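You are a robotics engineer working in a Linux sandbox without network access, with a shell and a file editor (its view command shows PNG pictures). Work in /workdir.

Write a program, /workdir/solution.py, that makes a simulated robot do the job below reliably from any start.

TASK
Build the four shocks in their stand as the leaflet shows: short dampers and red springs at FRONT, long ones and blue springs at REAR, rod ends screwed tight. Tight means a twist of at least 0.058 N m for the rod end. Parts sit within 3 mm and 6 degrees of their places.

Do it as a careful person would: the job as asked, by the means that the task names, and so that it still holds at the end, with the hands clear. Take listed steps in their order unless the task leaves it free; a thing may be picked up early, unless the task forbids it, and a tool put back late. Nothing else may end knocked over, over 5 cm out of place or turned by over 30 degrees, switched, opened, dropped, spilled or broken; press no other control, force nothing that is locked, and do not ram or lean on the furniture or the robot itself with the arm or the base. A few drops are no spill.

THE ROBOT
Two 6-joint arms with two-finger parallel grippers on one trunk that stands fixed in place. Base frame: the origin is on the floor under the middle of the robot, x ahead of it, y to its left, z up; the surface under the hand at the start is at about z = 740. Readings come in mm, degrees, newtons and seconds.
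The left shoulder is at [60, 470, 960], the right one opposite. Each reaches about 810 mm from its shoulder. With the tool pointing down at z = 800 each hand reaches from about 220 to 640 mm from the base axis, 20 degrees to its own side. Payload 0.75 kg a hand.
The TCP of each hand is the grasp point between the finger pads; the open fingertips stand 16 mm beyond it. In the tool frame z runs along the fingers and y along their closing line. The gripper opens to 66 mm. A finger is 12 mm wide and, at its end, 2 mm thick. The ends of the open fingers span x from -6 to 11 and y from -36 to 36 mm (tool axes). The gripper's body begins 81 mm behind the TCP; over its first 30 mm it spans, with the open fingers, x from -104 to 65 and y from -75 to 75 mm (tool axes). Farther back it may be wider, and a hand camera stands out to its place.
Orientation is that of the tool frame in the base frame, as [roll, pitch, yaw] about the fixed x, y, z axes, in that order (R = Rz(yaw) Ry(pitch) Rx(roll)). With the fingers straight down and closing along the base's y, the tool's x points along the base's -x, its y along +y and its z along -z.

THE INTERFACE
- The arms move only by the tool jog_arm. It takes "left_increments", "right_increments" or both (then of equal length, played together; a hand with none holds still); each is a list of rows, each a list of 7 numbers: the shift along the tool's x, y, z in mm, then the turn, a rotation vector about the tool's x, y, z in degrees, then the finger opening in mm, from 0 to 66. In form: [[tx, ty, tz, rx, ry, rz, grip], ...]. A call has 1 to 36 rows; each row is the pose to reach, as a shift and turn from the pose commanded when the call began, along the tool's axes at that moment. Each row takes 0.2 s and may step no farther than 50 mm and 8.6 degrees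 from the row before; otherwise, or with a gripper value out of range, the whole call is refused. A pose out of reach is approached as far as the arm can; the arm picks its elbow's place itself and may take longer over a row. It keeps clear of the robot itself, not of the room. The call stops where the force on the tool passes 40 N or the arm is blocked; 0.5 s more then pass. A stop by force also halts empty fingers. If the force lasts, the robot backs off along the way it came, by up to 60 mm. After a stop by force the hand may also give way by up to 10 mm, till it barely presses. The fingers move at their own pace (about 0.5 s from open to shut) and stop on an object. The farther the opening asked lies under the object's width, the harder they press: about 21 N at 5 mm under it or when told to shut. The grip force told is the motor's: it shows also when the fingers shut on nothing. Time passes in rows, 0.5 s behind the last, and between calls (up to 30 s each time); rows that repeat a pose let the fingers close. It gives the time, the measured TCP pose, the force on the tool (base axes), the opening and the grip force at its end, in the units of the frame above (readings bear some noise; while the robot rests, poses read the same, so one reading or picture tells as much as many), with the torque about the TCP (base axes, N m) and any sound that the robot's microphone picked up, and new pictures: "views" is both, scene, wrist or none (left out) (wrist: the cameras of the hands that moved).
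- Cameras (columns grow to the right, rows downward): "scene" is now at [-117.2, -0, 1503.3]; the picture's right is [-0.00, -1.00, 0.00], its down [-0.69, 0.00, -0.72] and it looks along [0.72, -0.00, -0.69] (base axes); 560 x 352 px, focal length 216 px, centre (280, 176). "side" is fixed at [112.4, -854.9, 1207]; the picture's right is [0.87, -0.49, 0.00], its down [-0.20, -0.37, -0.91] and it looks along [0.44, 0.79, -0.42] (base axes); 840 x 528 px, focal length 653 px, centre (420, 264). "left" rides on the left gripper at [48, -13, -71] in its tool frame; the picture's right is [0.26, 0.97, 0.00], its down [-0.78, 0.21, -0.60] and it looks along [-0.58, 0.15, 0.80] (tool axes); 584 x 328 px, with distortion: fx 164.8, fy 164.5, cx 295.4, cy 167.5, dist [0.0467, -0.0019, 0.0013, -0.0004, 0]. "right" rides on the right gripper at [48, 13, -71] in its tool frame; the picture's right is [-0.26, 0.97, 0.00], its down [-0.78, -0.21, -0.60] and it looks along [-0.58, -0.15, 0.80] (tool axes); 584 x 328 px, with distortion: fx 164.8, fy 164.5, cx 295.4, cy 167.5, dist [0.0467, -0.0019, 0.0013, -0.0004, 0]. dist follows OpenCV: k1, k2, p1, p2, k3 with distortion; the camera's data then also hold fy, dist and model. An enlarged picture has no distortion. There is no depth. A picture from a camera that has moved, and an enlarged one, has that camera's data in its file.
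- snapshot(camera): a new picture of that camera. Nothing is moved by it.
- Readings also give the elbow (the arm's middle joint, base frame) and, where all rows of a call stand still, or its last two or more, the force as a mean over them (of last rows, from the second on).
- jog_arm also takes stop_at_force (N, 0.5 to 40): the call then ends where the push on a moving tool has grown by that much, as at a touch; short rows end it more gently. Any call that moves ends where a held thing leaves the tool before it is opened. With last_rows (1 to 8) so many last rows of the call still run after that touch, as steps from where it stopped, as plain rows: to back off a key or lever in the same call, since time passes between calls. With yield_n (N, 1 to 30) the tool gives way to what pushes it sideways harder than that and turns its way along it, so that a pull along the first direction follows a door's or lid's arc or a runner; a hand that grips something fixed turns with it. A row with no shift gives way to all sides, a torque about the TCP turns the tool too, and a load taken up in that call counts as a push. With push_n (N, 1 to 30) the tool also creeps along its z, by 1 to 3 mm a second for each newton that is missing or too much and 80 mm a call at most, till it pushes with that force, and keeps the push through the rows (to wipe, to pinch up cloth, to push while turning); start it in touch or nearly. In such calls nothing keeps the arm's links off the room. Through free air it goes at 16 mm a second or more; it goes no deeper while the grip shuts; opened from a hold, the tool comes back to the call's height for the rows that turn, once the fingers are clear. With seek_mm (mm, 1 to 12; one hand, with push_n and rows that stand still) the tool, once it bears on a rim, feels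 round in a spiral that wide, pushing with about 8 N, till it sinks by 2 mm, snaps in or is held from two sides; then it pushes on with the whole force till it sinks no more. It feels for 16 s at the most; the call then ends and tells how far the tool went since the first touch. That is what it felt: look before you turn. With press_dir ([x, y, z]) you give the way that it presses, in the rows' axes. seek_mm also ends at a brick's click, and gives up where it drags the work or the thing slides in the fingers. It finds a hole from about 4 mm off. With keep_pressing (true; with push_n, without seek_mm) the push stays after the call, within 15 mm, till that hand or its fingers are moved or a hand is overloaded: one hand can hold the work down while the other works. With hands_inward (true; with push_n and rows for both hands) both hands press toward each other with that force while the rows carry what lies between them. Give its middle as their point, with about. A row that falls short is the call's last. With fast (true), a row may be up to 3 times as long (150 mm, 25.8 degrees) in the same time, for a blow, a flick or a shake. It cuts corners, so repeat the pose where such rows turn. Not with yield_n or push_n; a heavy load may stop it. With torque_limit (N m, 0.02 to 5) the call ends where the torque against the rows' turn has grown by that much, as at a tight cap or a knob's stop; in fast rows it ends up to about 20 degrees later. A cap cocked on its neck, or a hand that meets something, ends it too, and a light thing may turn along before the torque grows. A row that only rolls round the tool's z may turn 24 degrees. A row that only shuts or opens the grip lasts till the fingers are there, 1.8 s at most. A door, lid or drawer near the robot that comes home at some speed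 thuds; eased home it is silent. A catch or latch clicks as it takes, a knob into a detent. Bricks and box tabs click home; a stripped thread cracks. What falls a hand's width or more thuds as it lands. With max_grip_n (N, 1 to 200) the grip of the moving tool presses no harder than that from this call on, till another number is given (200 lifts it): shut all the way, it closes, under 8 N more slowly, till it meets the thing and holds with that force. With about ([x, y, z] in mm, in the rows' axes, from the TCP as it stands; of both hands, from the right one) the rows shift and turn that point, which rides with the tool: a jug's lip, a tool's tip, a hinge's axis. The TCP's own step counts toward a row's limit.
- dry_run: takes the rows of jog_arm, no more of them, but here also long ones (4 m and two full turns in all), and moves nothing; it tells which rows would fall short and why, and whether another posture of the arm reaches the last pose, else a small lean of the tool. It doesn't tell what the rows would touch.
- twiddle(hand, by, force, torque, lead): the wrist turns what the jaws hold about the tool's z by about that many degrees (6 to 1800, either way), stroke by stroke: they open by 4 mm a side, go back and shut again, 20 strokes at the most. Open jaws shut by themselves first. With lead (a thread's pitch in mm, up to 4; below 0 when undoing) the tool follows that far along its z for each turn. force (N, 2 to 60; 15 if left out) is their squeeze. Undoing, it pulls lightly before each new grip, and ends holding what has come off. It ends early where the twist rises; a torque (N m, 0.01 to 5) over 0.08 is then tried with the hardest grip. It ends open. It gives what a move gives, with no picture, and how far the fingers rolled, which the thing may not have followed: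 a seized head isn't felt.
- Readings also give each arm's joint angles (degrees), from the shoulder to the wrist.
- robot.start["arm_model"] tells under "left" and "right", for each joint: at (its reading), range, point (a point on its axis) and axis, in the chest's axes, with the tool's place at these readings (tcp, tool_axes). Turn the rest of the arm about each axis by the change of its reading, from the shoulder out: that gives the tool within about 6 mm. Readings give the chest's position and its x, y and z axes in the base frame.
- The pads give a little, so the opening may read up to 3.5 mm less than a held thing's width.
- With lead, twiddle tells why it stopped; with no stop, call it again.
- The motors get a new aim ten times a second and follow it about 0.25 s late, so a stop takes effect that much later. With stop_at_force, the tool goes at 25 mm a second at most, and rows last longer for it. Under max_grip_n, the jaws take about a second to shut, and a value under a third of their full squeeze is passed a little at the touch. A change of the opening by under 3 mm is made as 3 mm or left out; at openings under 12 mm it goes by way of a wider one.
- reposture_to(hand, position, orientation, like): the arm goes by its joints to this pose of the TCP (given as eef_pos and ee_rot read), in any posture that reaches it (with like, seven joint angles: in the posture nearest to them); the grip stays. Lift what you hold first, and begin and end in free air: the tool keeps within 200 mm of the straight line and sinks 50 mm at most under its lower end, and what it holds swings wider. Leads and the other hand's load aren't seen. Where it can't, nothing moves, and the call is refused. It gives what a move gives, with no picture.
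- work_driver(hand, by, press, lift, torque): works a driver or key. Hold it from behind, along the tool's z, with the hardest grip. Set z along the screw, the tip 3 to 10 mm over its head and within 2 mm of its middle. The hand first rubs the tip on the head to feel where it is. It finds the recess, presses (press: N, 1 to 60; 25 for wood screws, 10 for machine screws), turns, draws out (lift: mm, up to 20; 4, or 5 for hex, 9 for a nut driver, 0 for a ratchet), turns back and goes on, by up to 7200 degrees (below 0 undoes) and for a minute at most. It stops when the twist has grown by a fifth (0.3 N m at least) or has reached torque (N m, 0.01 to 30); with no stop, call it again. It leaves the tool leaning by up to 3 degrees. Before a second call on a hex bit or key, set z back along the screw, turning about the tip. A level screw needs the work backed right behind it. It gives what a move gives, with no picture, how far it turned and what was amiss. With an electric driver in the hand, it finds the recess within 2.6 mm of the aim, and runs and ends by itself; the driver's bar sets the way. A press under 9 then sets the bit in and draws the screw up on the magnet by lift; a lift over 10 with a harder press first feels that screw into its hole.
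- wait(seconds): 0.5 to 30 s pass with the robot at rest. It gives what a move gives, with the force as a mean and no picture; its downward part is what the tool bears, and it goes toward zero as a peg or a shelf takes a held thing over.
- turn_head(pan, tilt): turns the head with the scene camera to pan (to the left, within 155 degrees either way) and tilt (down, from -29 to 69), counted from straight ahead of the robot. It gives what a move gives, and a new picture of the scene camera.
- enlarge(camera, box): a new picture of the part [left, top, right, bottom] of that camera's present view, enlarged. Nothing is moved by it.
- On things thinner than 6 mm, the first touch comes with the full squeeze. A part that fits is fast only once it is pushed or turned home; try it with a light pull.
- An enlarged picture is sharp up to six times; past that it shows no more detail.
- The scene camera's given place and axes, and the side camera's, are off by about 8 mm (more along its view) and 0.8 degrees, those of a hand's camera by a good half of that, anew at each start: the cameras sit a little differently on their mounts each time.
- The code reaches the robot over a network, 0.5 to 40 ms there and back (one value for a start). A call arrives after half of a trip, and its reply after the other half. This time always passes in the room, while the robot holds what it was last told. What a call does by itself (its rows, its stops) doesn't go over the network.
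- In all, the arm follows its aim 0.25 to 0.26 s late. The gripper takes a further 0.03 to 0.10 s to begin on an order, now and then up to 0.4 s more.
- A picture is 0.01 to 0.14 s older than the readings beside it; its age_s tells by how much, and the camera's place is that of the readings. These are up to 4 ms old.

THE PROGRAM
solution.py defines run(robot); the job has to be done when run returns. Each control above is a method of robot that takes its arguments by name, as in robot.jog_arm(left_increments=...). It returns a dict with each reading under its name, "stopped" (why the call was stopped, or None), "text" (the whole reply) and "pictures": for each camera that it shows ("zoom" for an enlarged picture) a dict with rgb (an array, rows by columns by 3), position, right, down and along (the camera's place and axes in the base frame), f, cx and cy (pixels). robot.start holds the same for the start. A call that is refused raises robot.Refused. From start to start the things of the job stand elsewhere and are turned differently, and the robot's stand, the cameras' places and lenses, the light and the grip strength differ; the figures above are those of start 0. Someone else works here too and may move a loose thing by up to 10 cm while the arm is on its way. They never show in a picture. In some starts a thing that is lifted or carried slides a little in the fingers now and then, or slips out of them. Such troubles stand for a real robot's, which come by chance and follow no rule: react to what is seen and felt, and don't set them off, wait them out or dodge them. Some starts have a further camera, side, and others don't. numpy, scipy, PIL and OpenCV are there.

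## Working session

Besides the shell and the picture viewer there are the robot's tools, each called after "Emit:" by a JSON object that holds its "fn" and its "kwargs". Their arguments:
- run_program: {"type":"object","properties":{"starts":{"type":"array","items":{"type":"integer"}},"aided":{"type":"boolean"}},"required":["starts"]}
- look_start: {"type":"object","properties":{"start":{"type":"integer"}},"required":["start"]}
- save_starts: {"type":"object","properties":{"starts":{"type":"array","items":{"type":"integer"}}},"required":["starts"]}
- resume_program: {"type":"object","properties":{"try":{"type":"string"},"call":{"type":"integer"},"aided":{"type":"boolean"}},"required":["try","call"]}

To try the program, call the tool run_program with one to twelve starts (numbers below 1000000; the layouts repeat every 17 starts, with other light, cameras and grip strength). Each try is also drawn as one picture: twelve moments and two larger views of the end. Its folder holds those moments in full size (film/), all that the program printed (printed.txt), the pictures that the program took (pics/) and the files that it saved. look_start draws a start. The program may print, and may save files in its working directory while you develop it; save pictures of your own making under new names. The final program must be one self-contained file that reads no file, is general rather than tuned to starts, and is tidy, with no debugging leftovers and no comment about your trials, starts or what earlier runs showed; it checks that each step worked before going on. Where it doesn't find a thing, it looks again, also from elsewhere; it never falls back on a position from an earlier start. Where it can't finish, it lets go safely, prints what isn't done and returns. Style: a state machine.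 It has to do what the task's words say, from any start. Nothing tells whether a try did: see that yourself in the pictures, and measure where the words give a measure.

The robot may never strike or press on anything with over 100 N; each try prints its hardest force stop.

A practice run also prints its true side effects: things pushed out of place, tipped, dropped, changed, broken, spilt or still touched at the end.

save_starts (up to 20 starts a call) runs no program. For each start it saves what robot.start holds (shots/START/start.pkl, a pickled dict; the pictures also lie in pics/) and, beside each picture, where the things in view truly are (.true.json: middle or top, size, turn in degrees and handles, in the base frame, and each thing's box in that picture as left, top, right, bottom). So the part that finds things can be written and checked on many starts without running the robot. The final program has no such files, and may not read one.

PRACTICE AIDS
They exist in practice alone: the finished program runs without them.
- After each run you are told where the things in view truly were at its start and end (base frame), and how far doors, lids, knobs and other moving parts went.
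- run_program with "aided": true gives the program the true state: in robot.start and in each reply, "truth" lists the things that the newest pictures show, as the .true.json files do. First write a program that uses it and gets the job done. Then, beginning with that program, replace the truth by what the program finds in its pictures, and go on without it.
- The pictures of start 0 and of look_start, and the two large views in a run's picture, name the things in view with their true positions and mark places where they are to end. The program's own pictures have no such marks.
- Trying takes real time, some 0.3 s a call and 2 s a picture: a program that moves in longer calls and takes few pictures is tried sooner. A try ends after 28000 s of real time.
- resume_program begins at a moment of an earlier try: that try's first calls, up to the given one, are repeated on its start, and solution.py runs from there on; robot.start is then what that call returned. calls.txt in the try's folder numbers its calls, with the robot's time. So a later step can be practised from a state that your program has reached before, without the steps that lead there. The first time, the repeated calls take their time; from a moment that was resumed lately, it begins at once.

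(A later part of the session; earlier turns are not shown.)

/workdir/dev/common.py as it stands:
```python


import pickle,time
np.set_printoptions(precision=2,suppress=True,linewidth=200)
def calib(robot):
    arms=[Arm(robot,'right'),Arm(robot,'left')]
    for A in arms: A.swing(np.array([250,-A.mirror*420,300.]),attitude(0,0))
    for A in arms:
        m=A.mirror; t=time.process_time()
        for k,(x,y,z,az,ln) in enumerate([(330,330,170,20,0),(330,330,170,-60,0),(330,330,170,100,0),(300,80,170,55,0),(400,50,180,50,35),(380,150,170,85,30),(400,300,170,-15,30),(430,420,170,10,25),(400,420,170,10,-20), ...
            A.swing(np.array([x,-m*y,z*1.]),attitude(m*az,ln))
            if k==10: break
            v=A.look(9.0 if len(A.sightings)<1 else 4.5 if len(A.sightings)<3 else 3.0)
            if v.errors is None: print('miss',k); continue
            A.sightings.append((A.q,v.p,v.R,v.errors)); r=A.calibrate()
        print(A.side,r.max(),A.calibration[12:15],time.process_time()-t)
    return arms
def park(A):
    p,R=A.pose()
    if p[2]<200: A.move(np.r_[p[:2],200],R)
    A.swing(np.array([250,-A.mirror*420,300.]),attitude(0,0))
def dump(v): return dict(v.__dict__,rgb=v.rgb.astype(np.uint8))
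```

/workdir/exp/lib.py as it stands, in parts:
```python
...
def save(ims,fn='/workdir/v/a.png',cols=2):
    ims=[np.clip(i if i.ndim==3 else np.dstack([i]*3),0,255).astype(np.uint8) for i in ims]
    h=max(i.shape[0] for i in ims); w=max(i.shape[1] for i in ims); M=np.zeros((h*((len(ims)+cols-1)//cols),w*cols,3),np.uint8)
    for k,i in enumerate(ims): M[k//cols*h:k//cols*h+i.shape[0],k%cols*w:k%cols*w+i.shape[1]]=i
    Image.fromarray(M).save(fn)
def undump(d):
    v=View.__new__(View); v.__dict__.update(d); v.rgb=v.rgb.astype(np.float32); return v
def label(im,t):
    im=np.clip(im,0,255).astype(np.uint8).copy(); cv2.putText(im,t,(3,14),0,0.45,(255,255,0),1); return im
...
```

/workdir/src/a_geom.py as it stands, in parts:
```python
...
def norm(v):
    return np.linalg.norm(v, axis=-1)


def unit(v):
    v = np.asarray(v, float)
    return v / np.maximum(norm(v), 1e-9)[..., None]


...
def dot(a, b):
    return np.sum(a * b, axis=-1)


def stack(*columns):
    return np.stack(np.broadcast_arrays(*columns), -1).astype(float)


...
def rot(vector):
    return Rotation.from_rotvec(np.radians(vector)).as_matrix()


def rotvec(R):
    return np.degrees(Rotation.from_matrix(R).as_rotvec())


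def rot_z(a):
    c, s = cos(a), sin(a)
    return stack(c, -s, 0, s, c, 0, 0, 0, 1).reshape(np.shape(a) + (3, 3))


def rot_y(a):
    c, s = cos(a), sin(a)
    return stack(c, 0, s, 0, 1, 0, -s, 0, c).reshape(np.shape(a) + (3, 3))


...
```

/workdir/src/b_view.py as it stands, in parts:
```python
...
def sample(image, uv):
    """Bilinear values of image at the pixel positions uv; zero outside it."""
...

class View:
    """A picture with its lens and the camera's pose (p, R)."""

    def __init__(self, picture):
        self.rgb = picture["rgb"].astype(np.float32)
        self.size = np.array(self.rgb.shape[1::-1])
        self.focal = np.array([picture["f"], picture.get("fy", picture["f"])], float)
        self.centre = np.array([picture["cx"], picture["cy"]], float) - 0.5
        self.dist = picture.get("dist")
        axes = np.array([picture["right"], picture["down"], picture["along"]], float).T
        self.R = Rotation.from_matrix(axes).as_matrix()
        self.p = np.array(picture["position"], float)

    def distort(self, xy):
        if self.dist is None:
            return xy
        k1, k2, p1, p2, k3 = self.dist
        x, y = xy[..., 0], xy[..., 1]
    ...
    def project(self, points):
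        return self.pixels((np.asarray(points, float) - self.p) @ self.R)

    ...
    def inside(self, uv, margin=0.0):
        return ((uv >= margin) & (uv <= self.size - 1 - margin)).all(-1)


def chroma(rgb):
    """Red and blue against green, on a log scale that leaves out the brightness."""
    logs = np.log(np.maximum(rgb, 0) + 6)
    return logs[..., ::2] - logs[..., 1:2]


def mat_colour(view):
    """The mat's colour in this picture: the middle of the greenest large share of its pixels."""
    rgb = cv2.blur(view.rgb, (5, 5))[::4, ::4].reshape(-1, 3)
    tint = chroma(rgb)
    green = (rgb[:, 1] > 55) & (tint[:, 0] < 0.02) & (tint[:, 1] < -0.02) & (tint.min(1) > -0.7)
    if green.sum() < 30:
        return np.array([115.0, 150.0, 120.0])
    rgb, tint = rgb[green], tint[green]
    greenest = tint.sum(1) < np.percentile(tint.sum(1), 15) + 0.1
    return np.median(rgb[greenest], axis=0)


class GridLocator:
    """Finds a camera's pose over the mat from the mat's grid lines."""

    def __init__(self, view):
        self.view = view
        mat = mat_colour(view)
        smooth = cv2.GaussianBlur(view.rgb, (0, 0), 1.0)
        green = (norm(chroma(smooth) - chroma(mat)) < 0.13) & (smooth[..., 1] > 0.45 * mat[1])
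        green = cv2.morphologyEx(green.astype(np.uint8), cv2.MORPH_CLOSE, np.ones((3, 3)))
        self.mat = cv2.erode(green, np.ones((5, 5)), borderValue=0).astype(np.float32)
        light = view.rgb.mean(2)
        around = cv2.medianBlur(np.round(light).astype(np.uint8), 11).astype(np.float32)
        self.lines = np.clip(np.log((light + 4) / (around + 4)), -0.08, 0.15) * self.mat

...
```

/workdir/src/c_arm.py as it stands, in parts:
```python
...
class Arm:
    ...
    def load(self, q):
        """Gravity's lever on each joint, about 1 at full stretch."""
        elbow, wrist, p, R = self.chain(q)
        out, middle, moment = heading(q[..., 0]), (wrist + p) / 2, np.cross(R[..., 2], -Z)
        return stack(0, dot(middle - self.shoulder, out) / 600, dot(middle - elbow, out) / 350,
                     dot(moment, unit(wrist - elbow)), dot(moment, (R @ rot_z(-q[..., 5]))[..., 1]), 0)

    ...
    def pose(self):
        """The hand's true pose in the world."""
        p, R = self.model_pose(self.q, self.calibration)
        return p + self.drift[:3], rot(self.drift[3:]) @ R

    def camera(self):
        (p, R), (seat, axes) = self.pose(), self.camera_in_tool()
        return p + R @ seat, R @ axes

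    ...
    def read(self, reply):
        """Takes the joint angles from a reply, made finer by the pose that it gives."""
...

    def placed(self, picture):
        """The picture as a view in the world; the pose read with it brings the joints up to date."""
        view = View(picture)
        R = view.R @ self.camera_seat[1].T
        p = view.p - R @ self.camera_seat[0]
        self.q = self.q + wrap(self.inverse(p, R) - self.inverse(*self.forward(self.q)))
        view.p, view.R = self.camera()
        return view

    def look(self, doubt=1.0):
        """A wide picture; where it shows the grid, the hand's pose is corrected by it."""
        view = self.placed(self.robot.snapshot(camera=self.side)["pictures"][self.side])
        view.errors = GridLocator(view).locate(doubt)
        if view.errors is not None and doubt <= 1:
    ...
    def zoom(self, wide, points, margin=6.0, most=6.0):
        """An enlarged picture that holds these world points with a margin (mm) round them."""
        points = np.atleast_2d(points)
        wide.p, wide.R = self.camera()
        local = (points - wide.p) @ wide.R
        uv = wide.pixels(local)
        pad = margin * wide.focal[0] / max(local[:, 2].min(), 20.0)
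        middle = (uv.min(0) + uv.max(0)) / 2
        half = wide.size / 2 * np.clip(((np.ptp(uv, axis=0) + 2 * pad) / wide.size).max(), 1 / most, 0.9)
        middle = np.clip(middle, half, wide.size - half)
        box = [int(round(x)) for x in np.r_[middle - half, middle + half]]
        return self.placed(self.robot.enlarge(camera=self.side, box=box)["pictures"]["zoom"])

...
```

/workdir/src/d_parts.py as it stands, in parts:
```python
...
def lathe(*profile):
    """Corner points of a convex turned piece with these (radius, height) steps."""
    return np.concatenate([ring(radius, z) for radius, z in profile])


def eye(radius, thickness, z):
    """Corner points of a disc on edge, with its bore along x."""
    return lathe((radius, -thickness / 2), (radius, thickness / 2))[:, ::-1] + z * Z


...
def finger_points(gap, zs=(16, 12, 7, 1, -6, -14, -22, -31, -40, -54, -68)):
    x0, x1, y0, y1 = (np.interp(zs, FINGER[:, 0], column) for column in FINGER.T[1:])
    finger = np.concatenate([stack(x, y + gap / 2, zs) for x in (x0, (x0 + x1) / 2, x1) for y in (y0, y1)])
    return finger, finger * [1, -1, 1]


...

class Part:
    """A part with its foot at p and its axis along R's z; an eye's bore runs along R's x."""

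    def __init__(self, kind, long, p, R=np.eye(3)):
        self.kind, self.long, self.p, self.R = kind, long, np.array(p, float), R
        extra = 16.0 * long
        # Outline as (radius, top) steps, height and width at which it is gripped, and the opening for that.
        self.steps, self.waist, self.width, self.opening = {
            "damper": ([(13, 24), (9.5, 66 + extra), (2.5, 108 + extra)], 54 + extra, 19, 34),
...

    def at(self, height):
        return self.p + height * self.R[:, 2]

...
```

View /workdir/v/a.png

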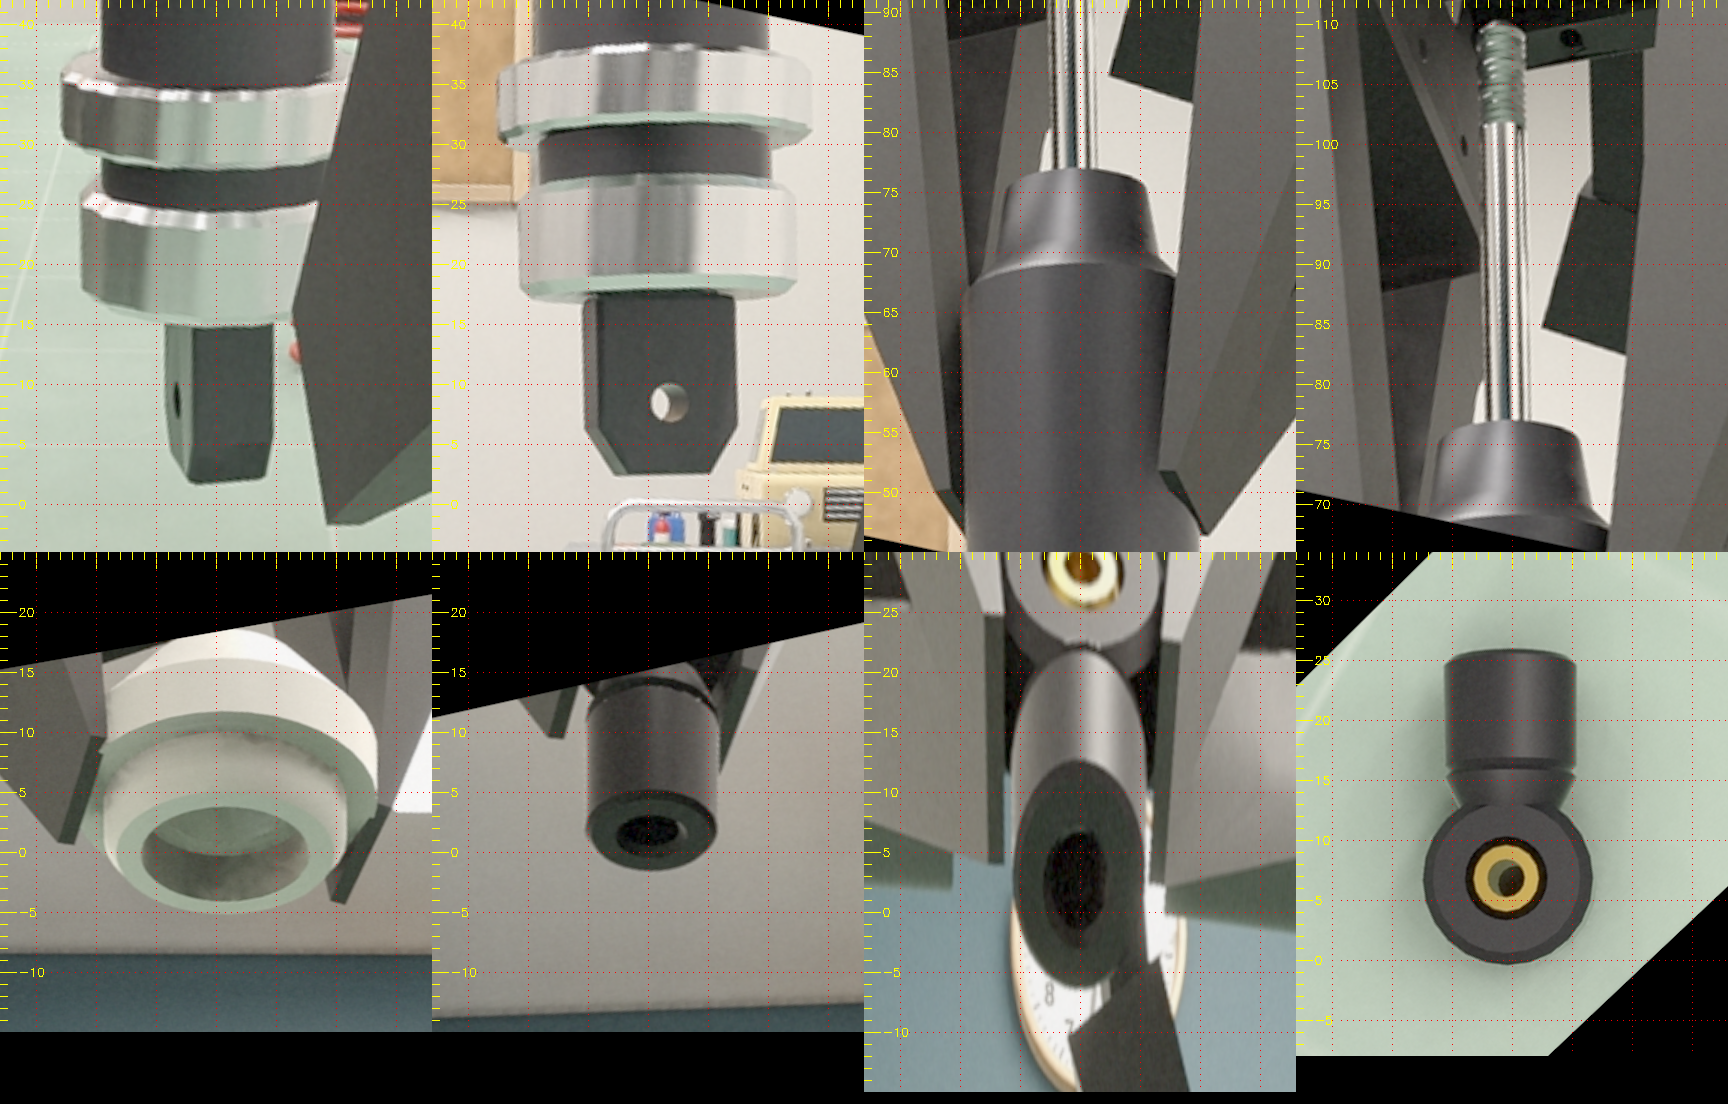

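```bash
cd /workdir
cat >> exp/lib.py <<'E'
def topview(v,c,hx,hy,z,s=4,step=10):
    xs=np.arange(c[0]+hx,c[0]-hx,-1/s); ys=np.arange(c[1]+hy,c[1]-hy,-1/s)
    I=np.clip(sample(v.rgb,v.project(stack(xs[:,None],ys[None],z))),0,255).astype(np.uint8).copy()
    for x in range(int(c[0]-hx)//step*step+step,int(c[0]+hx),step): r=int((c[0]+hx-x)*s); I[r,30::5]=(255,255,0); cv2.putText(I,str(x),(0,r+4),0,.35,(255,255,0))
    for y in range(int(c[1]-hy)//step*step+step,int(c[1]+hy),step): r=int((c[1]+hy-y)*s); I[14::5,r]=(255,255,0); cv2.putText(I,str(y),(r-10,10),0,.3,(255,255,0))
    return I
E
cat > /tmp/a.py <<'E'
exec(open('/workdir/exp/lib.py').read())
Q=pickle.load(open('runs/008_start0/log.pkl','rb'))[0]
a=topview(undump(Q['stand1']),(506,-43),32,145,22,5); b=topview(undump(Q['standb1']),(506,-43),32,145,22,5); c=topview(undump(Q['stand0']),(506,-70),10,36,22,20,2)
save([a,b,c],cols=1)
E
python3 /tmp/a.py
```

```text
(no output)
```

View /workdir/v/a.png

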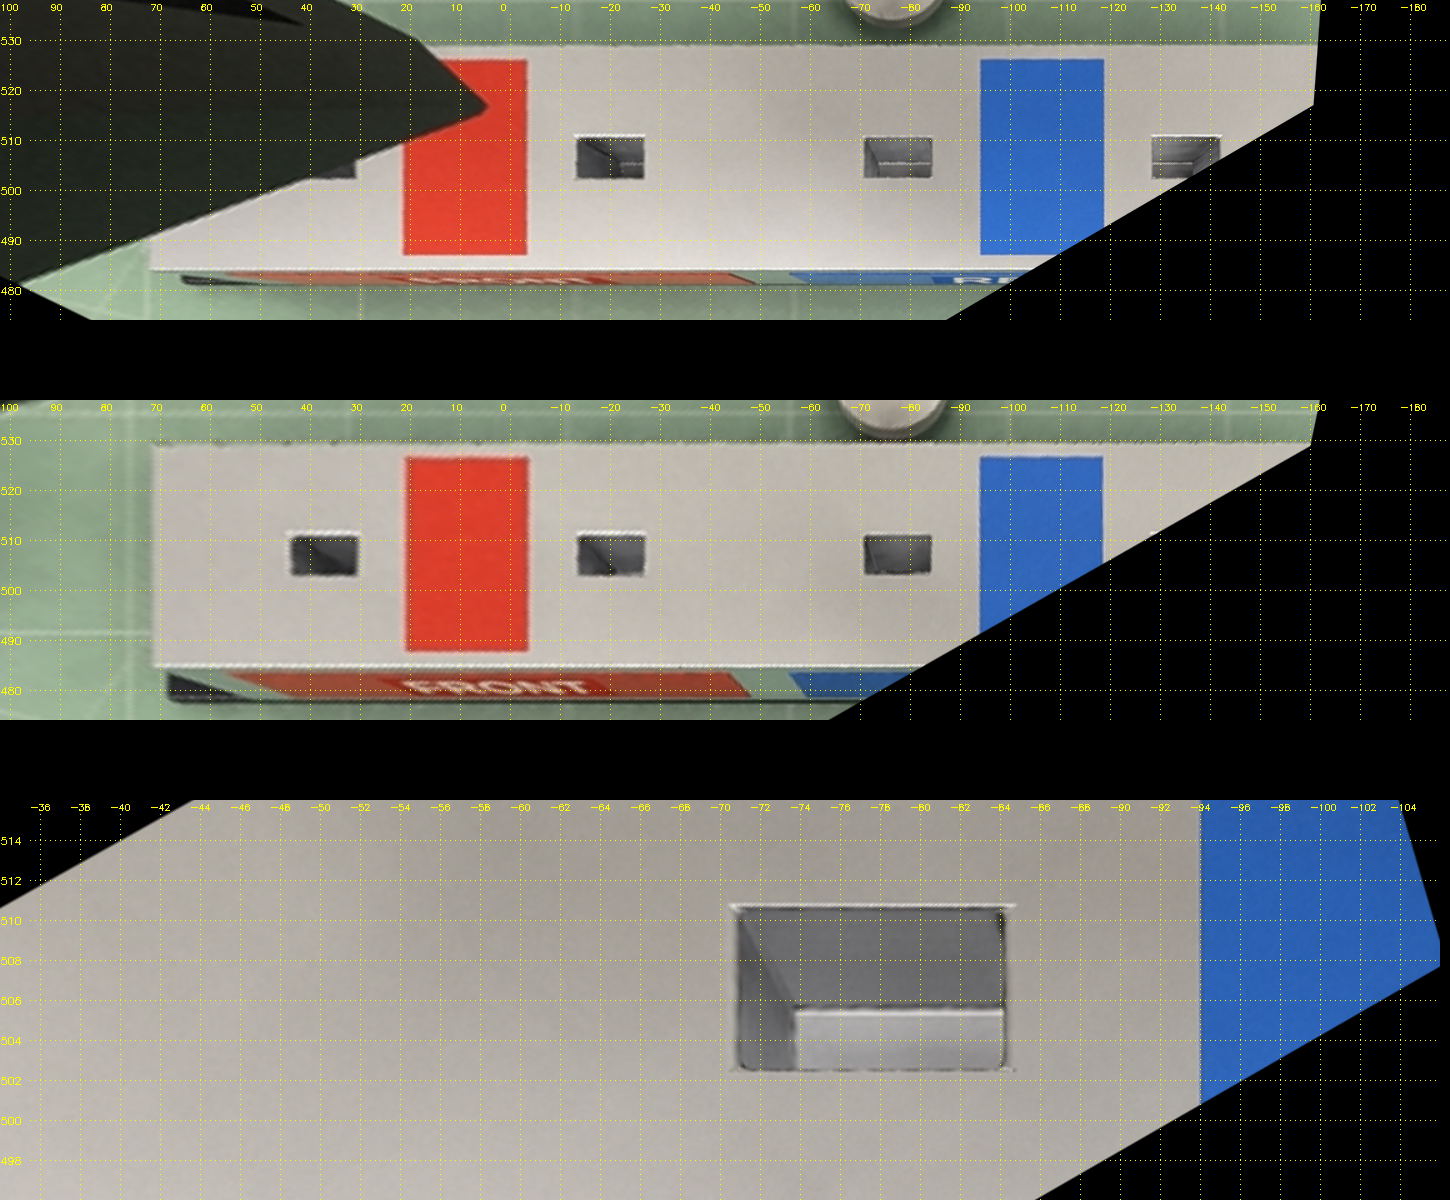

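```bash
cd /workdir
python3 - <<'E'
s=open('/workdir/src/d_parts.py').read()
a=s.index('class Part:'); b=s.index('    def at(self, height):')
s=s[:a]+'''class Shape:
    """Convex pieces of one colour, and other pieces that may hide some of their outline."""

    def __init__(self, colour, pieces, covers=()):
        self.colour, self.pieces, self.covers = colour, list(pieces), list(covers)


def damper_shape(extra, tab=False):
    pieces = [lathe((9.75, 35), (9.75, 64.5 + extra), (6.7, 66.8 + extra)), lathe((6.7, 66.8 + extra), (5.8, 73 + extra))]
    if tab:
        pieces.append(np.array([[x * sx, y * sy, z] for x, y, z in ((2.5, 4, 0), (3.5, 6, 4), (3.5, 6, 14.7))
                                for sx in (-1, 1) for sy in (-1, 1)]))
    return Shape("black", pieces, [lathe((11.5, 14.7), (11.5, 24.5)), lathe((13, 28), (13, 35))])


CUP = Shape("white", [lathe((12.5, 8.7), (6.5, 14))])
ROD_END = Shape("black", [lathe((5.1, 0), (5.5, 0.4), (5.5, 9.7), (3.7, 13)),
                          eye(18.3, (6.1, -3.7), (7, -2.9), (7, 2.9), (6.1, 3.7))])


class Part:
    """A part with its foot at p and its axis along R's z; an eye's bore runs along R's x."""

    def __init__(self, kind, long, p, R=np.eye(3)):
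        self.kind, self.long, self.p, self.R = kind, long, np.array(p, float), R
        extra = 16.0 * long
        # Outline as (radius, top) steps, height and width at which it is gripped, and the opening for that.
        self.steps, self.waist, self.width, self.opening = {
            "damper": ([(13, 35), (9.75, 73 + extra), (2, 108 + extra)], 54 + extra, 19.5, 36),
            "spring": ([(12.5, 58 + extra)], 44 + extra, 25, 40),
            "cup": ([(12.5, 9), (9.5, 14)], 8.5, 25, 40),
            "rod end": ([(7, 25.3)], 18.3, 14, 26)}[kind]
        self.height = self.steps[-1][1]
        self.shape = {"damper": damper_shape(extra), "cup": CUP, "rod end": ROD_END,
                      "spring": Shape("blue" if long else "red", [lathe((12.3, 0.3), (12.3, 57.7 + extra))])}[kind]

'''+s[b:]
s=s.replace('''def eye(radius, thickness, z):
    """Corner points of a disc on edge, with its bore along x."""
    return lathe((radius, -thickness / 2), (radius, thickness / 2))[:, ::-1] + z * Z''','''def eye(z, *profile):
    """A turned piece on edge at that height, with its bore along x."""
    return lathe(*profile)[:, ::-1] + z * Z''')
open('/workdir/src/d_parts.py','w').write(s)

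s=open('/workdir/src/b_view.py').read()
s=s.replace('''        self.p = np.array(picture["position"], float)

''','''        self.p = np.array(picture["position"], float)
        self.mat = mat_colour(self.rgb) if mat is None else mat
        self.blocked = np.zeros(self.rgb.shape[:2], np.float32)
        self.maps = {}

''',1).replace("def __init__(self, picture):","def __init__(self, picture, mat=None):")
s=s.replace("def mat_colour(view):","def mat_colour(picture):").replace("cv2.blur(view.rgb, (5, 5))","cv2.blur(picture, (5, 5))").replace("mat = mat_colour(view)\n","mat = view.mat\n")
s=s.replace('''        return ((uv >= margin) & (uv <= self.size - 1 - margin)).all(-1)
''','''        return ((uv >= margin) & (uv <= self.size - 1 - margin)).all(-1)

    def scale(self, point):
        """Pixels to the millimetre at that point."""
        return self.focal[0] / max((point - self.p) @ self.R[:, 2], 20.0)

    def block(self, points, margin):
        """Marks the outline of these points, and so many pixels round it, as hidden."""
        hull = cv2.convexHull(np.clip(self.project(points), -5000, 5000).astype(np.int32))
        cv2.fillConvexPoly(self.blocked, hull, 1.0)
        cv2.polylines(self.blocked, [hull], True, 1.0, int(2 * margin) + 1)

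    def colour(self, name):
        """How well each pixel has the named colour, from 0 to 1."""
        if name not in self.maps:
            rgb = cv2.GaussianBlur(self.rgb, (0, 0), 0.8)
            light = rgb.max(2) / self.mat[1]
            red, blue = np.moveaxis(chroma(rgb) - chroma(self.mat), -1, 0)
            lit = ramp(light, 0.2, 0.35)
            self.maps[name] = {
                "black": lambda: ramp(light, 0.56, 0.36) * np.maximum(1 - lit, ramp(np.abs(red - blue), 0.7, 0.4)),
                "white": lambda: ramp(light, 0.7, 0.95) * ramp(red + blue, 0.15, 0.3) * ramp(np.abs(red - blue), 0.45, 0.3),
                "red": lambda: lit * ramp(red, 0.4, 0.7) * ramp(blue + 0.25 * red, -0.05, 0.1),
                "blue": lambda: lit * ramp(blue, 0.3, 0.55) * ramp(blue - red, 0.3, 0.6),
                "wood": lambda: lit * ramp(red, 0.3, 0.45) * ramp(blue, -0.1, -0.25),
                "mat": lambda: lit * ramp(np.hypot(red, blue), 0.2, 0.12)}[name]().astype(np.float32)
        return self.maps[name]
''')
s=s.replace('''class View:''','''def ramp(x, zero, one):
    return np.clip((x - zero) / (one - zero), 0, 1)


class View:''')
open('/workdir/src/b_view.py','w').write(s)

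s=open('/workdir/src/c_arm.py').read()
s=s.replace('''    def placed(self, picture):''','''    def placed(self, picture, mat=None):''').replace("view = View(picture)\n","view = View(picture, mat)\n").replace('["pictures"]["zoom"])','["pictures"]["zoom"], wide.mat)')
s=s.replace('''        view.p, view.R = self.camera()
        return view

    def look''','''        view.p, view.R = self.camera()
        p, R = self.pose()
        for finger in finger_points(self.gap, zs=(16, 0, -20, -40, -54)):
            view.block(finger @ R.T + p, 0.6 * view.scale(p))
        return view

    def look''')
open('/workdir/src/c_arm.py','w').write(s)
E
cat > src/d_sight.py <<'E'
# ---------------------------------------------------------------- fitting shapes to pictures

def evidence(view, shape, point):
    """Where the picture has the shape's colour; a spring's coils are closed into one patch."""
    colour = view.colour(shape.colour)
    if shape.colour not in ("red", "blue") or shape.solid:
        return colour
    reach = 7.0 * view.scale(point)
    key = shape.colour, round(np.log(reach) * 4)
    if key not in view.maps:
        pad = int(reach) + 2
        away = cv2.distanceTransform(np.pad(colour < 0.5, pad, constant_values=True).astype(np.uint8), cv2.DIST_L2, 5)
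        depth = cv2.distanceTransform((away < reach).astype(np.uint8), cv2.DIST_L2, 5)[pad:-pad, pad:-pad]
        view.maps[key] = cv2.GaussianBlur(ramp(depth - reach, -1.0, 1.0).astype(np.float32), (0, 0), 1.0)
    return view.maps[key]


def outline(view, shape, p, R, spacing=0.8):
    """Points of the shape (in its own frame) that make its outline in the view, and the outward normals."""
    hulls = []
    for points in shape.pieces + shape.covers:
        uv = view.project(points @ R.T + p)
        order = cv2.convexHull(uv.astype(np.float32), returnPoints=False)[:, 0]
        along = np.roll(uv[order], -1, 0) - uv[order]
        hulls.append((points[order], uv[order], unit(along[:, ::-1] * [1, -1]), norm(along)))
    found, scale = [], view.scale(p)
    for k, (points, uv, normals, lengths) in enumerate(hulls[:len(shape.pieces)]):
        ends = np.cumsum(lengths)
        at = np.arange(0, ends[-1], max(spacing * scale, ends[-1] / 150))
        edge = np.searchsorted(ends, at, "right")
        share = ((ends[edge] - at) / lengths[edge])[:, None]
        spots = share * points[edge] + (1 - share) * np.roll(points, -1, 0)[edge]
        beyond = view.project(spots @ R.T + p) + 0.3 * scale * normals[edge]
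        free = np.ones(len(at), bool)
        for _, corners, outward, _ in hulls[:k] + hulls[k + 1:]:
            free &= (beyond @ outward.T - dot(corners, outward)).max(1) > 0
        found.append((spots[free], normals[edge][free]))
    return [np.concatenate(column) for column in zip(*found)]


def match(view, shape, p, R, shifts=np.zeros((1, 3)), gap=1.5):
    """For each shift of the pose: how far the shape's colour is inside its outline and not outside (1 at best)."""
    points, normals = outline(view, shape, p, R, spacing=1.6)
    if len(points) < 5:
        return np.zeros(len(shifts))
    step = max(gap * view.scale(p), 1.5) * normals
    uv = view.project(points @ R.T + p + shifts[:, None])
    colour = evidence(view, shape, p)
    seen = view.inside(uv + step) * (1 - sample(view.blocked, uv + step)) * (1 - sample(view.blocked, uv - step))
    inner, outer = sample(colour, uv - step), sample(colour, uv + step)
    return (seen * inner * (1 - 0.8 * outer)).sum(1) / np.maximum(seen.sum(1), 0.45 * len(points))


def spread(radius, step, axes=(X, Y)):
    """Shifts that fill a disc."""
    ticks = step * np.arange(-int(radius / step), int(radius / step) + 1)
    shifts = np.stack(np.meshgrid(ticks, ticks), -1).reshape(-1, 2)
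    return shifts[norm(shifts) <= radius] @ np.array(axes)


def search(view, shape, poses, shifts):
    """The best of these poses under the best of these shifts, as (score, p, R)."""
    best = (-1.0, None, None)
    for p, R in poses:
        scores = match(view, shape, p, R, shifts)
        if scores.max() > best[0]:
            best = scores.max(), p + shifts[scores.argmax()], R
    return best


def edges(view, shape, p, R, reach):
    """The outline's points in view, their normals, and where along these the picture has the shape's edge."""
    points, normals = outline(view, shape, p, R)
    scale = view.scale(p)
    uv = view.project(points @ R.T + p)
    side = int(max(0.35 * scale, 2))
    span = int(max(reach * scale, 2))
    band = uv[:, None] + normals[:, None] * np.arange(-span - side, span + side + 1)[:, None]
    near = slice(span, span + 2 * side + 1)
    seen = view.inside(band[:, near]).all(1) & (sample(view.blocked, band[:, near]).max(1) < 0.5)
    points, normals, uv, band = points[seen], normals[seen], uv[seen], band[seen]
    colour = sample(evidence(view, shape, p), band)
    coiled = shape.colour in ("red", "blue") and not shape.solid
    values = colour[..., None] if coiled else np.sqrt(sample(view.rgb, band) / view.mat[1])
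    slope = norm(ndimage.gaussian_filter1d(values, max(1.0, 0.08 * scale), axis=1, order=1, mode="nearest"))
    usable = view.inside(band, 2) * (1 - sample(view.blocked, band))
    strength = (slope * usable)[:, side:-side] * colour[:, :-2 * side] * (1 - shape.contrast * colour[:, 2 * side:])
    strength *= 1 - 0.4 * np.linspace(-1, 1, 2 * span + 1) ** 2
    peak, rows = strength[:, 1:-1].argmax(1) + 1, np.arange(len(points))
    before, top, after = (slope[rows, peak + side + k] for k in (-1, 0, 1))
    fine = np.clip(0.5 * (before - after) / np.minimum(before - 2 * top + after, -1e-6), -1, 1)
    quality = np.minimum(strength[rows, peak] / 0.012, 1) ** 2
    return points, normals, dot(uv, normals) + peak - span + fine, quality


def fit(views, shape, p, R, doubt, pivot=None, frame=np.eye(3), start=None, reaches=(2.5, 1.5, 0.8, 0.5)):
    """Refines a pose by the shape's edges in the views; returns it and the share of the outline that fits.

    doubt holds the standard errors of the given pose: shifts along the frame's axes and turns round the pivot.
    """
    pivot, doubt = p if pivot is None else pivot, np.array(doubt, float)

    def posed(x):
        turn = rot(frame @ x[3:])
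        return pivot + turn @ (p - pivot) + frame @ x[:3], turn @ R

    x, share = np.zeros(6), 0.0
    if start is not None:
        x[3:] = rotvec(start[1] @ R.T) @ frame
        x[:3] = (start[0] - posed(x)[0]) @ frame
    for reach in reaches:
        found = [(view, *edges(view, shape, *posed(x), reach)) for view in views]
        quality = np.concatenate([item[4] for item in found])
        if len(quality) < 10:
            return *posed(x), 0.0

        def misfit(x):
            now_p, now_R = posed(x)
            return np.concatenate([(seen - dot(view.project(points @ now_R.T + now_p), normals)) / view.scale(p)
                                   for view, points, normals, seen, _ in found])

        noise = np.concatenate([np.full(len(item[1]), shape.roughness + 0.5 / item[0].scale(p)) for item in found])
        for step in range(4):
            error = misfit(x)
            slope = np.array([error - misfit(x + 0.01 * e) for e in np.eye(6)]).T / 0.01
            weight = quality / (2 * noise) ** 2 / (1 + (error / np.maximum(reach * 0.6 ** step, 1.5 * noise)) ** 2) ** 2
            x = x + np.linalg.solve(slope.T @ (slope * weight[:, None]) + np.diag(doubt ** -2),
                                    slope.T @ (weight * error) - x / doubt ** 2)
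        share = ((np.abs(misfit(x)) < 0.15 + 1.5 * noise) & (quality > 0.3)).mean()
    return *posed(x), share


E
python3 - <<'E'
s=open('/workdir/src/d_parts.py').read()
s=s.replace('''    def __init__(self, colour, pieces, covers=()):
        self.colour, self.pieces, self.covers = colour, list(pieces), list(covers)
''','''    def __init__(self, colour, pieces, covers=(), solid=True, contrast=0.9):
        self.colour, self.pieces, self.covers = colour, list(pieces), list(covers)
        self.solid, self.contrast, self.roughness = solid, contrast, 0.06 if solid else 0.3
''').replace('CUP = Shape("white", [lathe((12.5, 8.7), (6.5, 14))])','CUP = Shape("white", [lathe((12.5, 8.7), (6.5, 14))], contrast=0.4)').replace("(12.3, 57.7 + extra))])}","(12.3, 57.7 + extra))], solid=False)}")
open('/workdir/src/d_parts.py','w').write(s)
s=open('/workdir/src/d_sight.py').read()
s=s.replace('if shape.colour not in ("red", "blue") or shape.solid:','if shape.solid:').replace('''    coiled = shape.colour in ("red", "blue") and not shape.solid
    values = colour[..., None] if coiled else np.sqrt(sample(view.rgb, band) / view.mat[1])''','''    values = np.sqrt(sample(view.rgb, band) / view.mat[1]) if shape.solid else colour[..., None]''')
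open('/workdir/src/d_sight.py','w').write(s)
s=open('/workdir/exp/lib.py').read()
s=s.replace("v.rgb=v.rgb.astype(np.float32); return v","v.rgb=v.rgb.astype(np.float32); v.maps={}\n    v.blocked=d['blocked'].astype(np.float32) if 'blocked' in d else 0*v.rgb[...,0]\n    if 'mat' not in d: v.mat=np.array([125,152,122.])\n    return v")
s+='''def overlay(v,shape,p,R,t='',flip=True):
    I=np.clip(v.rgb+v.blocked[...,None]*[0,0,50],0,255).astype(np.uint8).copy(); pts,n=outline(v,shape,p,R)
    for u in v.project(pts@R.T+p): cv2.circle(I,tuple(np.clip(u*16,-1e6,1e6).astype(int).tolist()),10,(255,0,255),-1,cv2.LINE_AA,4)
    return label(I[::-1,::-1] if flip else I,t)
'''
open('/workdir/exp/lib.py','w').write(s)
s=open('/workdir/dev/common.py').read()
s=s.replace("def dump(v): return dict(v.__dict__,rgb=v.rgb.astype(np.uint8))","def dump(v): return dict(v.__dict__,rgb=v.rgb.astype(np.uint8),blocked=v.blocked.astype(np.uint8),maps={})")
open('/workdir/dev/common.py','w').write(s)
E
cat > exp/f1.py <<'E'
exec(open('/workdir/exp/lib.py').read())
import time
P=pickle.load(open('runs/010_start0/log.pkl','rb')); P.update(pickle.load(open('runs/008_start0/log.pkl','rb'))[0]); ims=[]
ly=rot_z(-148-90)@rot_y(90)
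for k,part in [('cup0',Part('cup',0,[305,-265,0])),('cupb0',Part('cup',0,[481,-481,0])),('cup_pre',Part('cup',0,[305,-265,0])),('cup_at',Part('cup',0,[305,-265,0])),
   ('pegb0',Part('rod end',0,[549,-331,14],rot_z(3))),('rod end_pre',Part('rod end',0,[549,-331,14],rot_z(3))),('lyingb0',Part('rod end',0,np.array([579,-476,5.5])-12.5*ly[:,2],ly)),
   ('spring0',Part('spring',1,[400,164,0])),('springr0',Part('spring',0,[359,242,0])),('damper_pre',Part('damper',0,[597,287,7.3])),('rack0',Part('damper',0,[596,191,7.3])),('rack0',Part('damper',1,[596,239,7.3]))]:
    v=undump(P[k]); t=time.time()
    s,p,R=search(v,part.shape,[(part.p+[4,-3,0],part.R)],spread(12,1.0))
    p,R,sh=fit([v],part.shape,p,R,[20,20,.5,.5,.5,20],pivot=p+R[:,2]*10)
    print(k,'%.2f %.2f'%(s,sh),p-part.p,rotvec(R@part.R.T),'%.2f'%(time.time()-t)); ims.append(cv2.resize(overlay(v,part.shape,p,R,k),None,fx=.8,fy=.8,interpolation=cv2.INTER_AREA))
save(ims,cols=3)
E
python3 exp/f1.py
```

```text
cup0 0.99 0.75 [ 0.4  -0.23 -0.31] [ 0.07  0.02 -2.66] 0.03
cupb0 0.98 0.51 [-2.46  1.61  0.34] [-0.14 -0.34  1.31] 0.02
cup_pre 0.93 0.90 [ 0.38  0.87 -0.33] [ 0.02 -0.03  4.57] 0.02
cup_at 0.79 0.68 [ 0.48  0.81 -0.27] [-0.07  0.06 -5.69] 0.02
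pegb0 0.98 1.00 [ 0.54  1.35 -0.78] [ 0.13 -0.12  4.72] 0.02
rod end_pre 0.89 0.75 [ 0.39  0.47 -0.5 ] [-0.08 -0.3   0.61] 0.02
lyingb0 0.99 0.78 [ 0.05  0.33 -0.74] [-0.02 -0.07  0.27] 0.02
spring0 0.95 0.98 [ 0.34  0.15 -0.58] [-0.32 -0.    4.2 ] 0.03
springr0 0.95 0.89 [-0.33  2.23 -0.02] [-0.01  0.04 23.14] 0.03
damper_pre 0.72 0.72 [ 0.29  0.14 -0.06] [ 0.11 -0.01 -1.14] 0.02
rack0 0.83 0.81 [-0.08 -0.2  -0.04] [ 0.06  0.14 -1.76] 0.02
rack0 0.64 0.60 [-1.53 -0.36 -0.07] [0.04 0.07 1.39] 0.02
```

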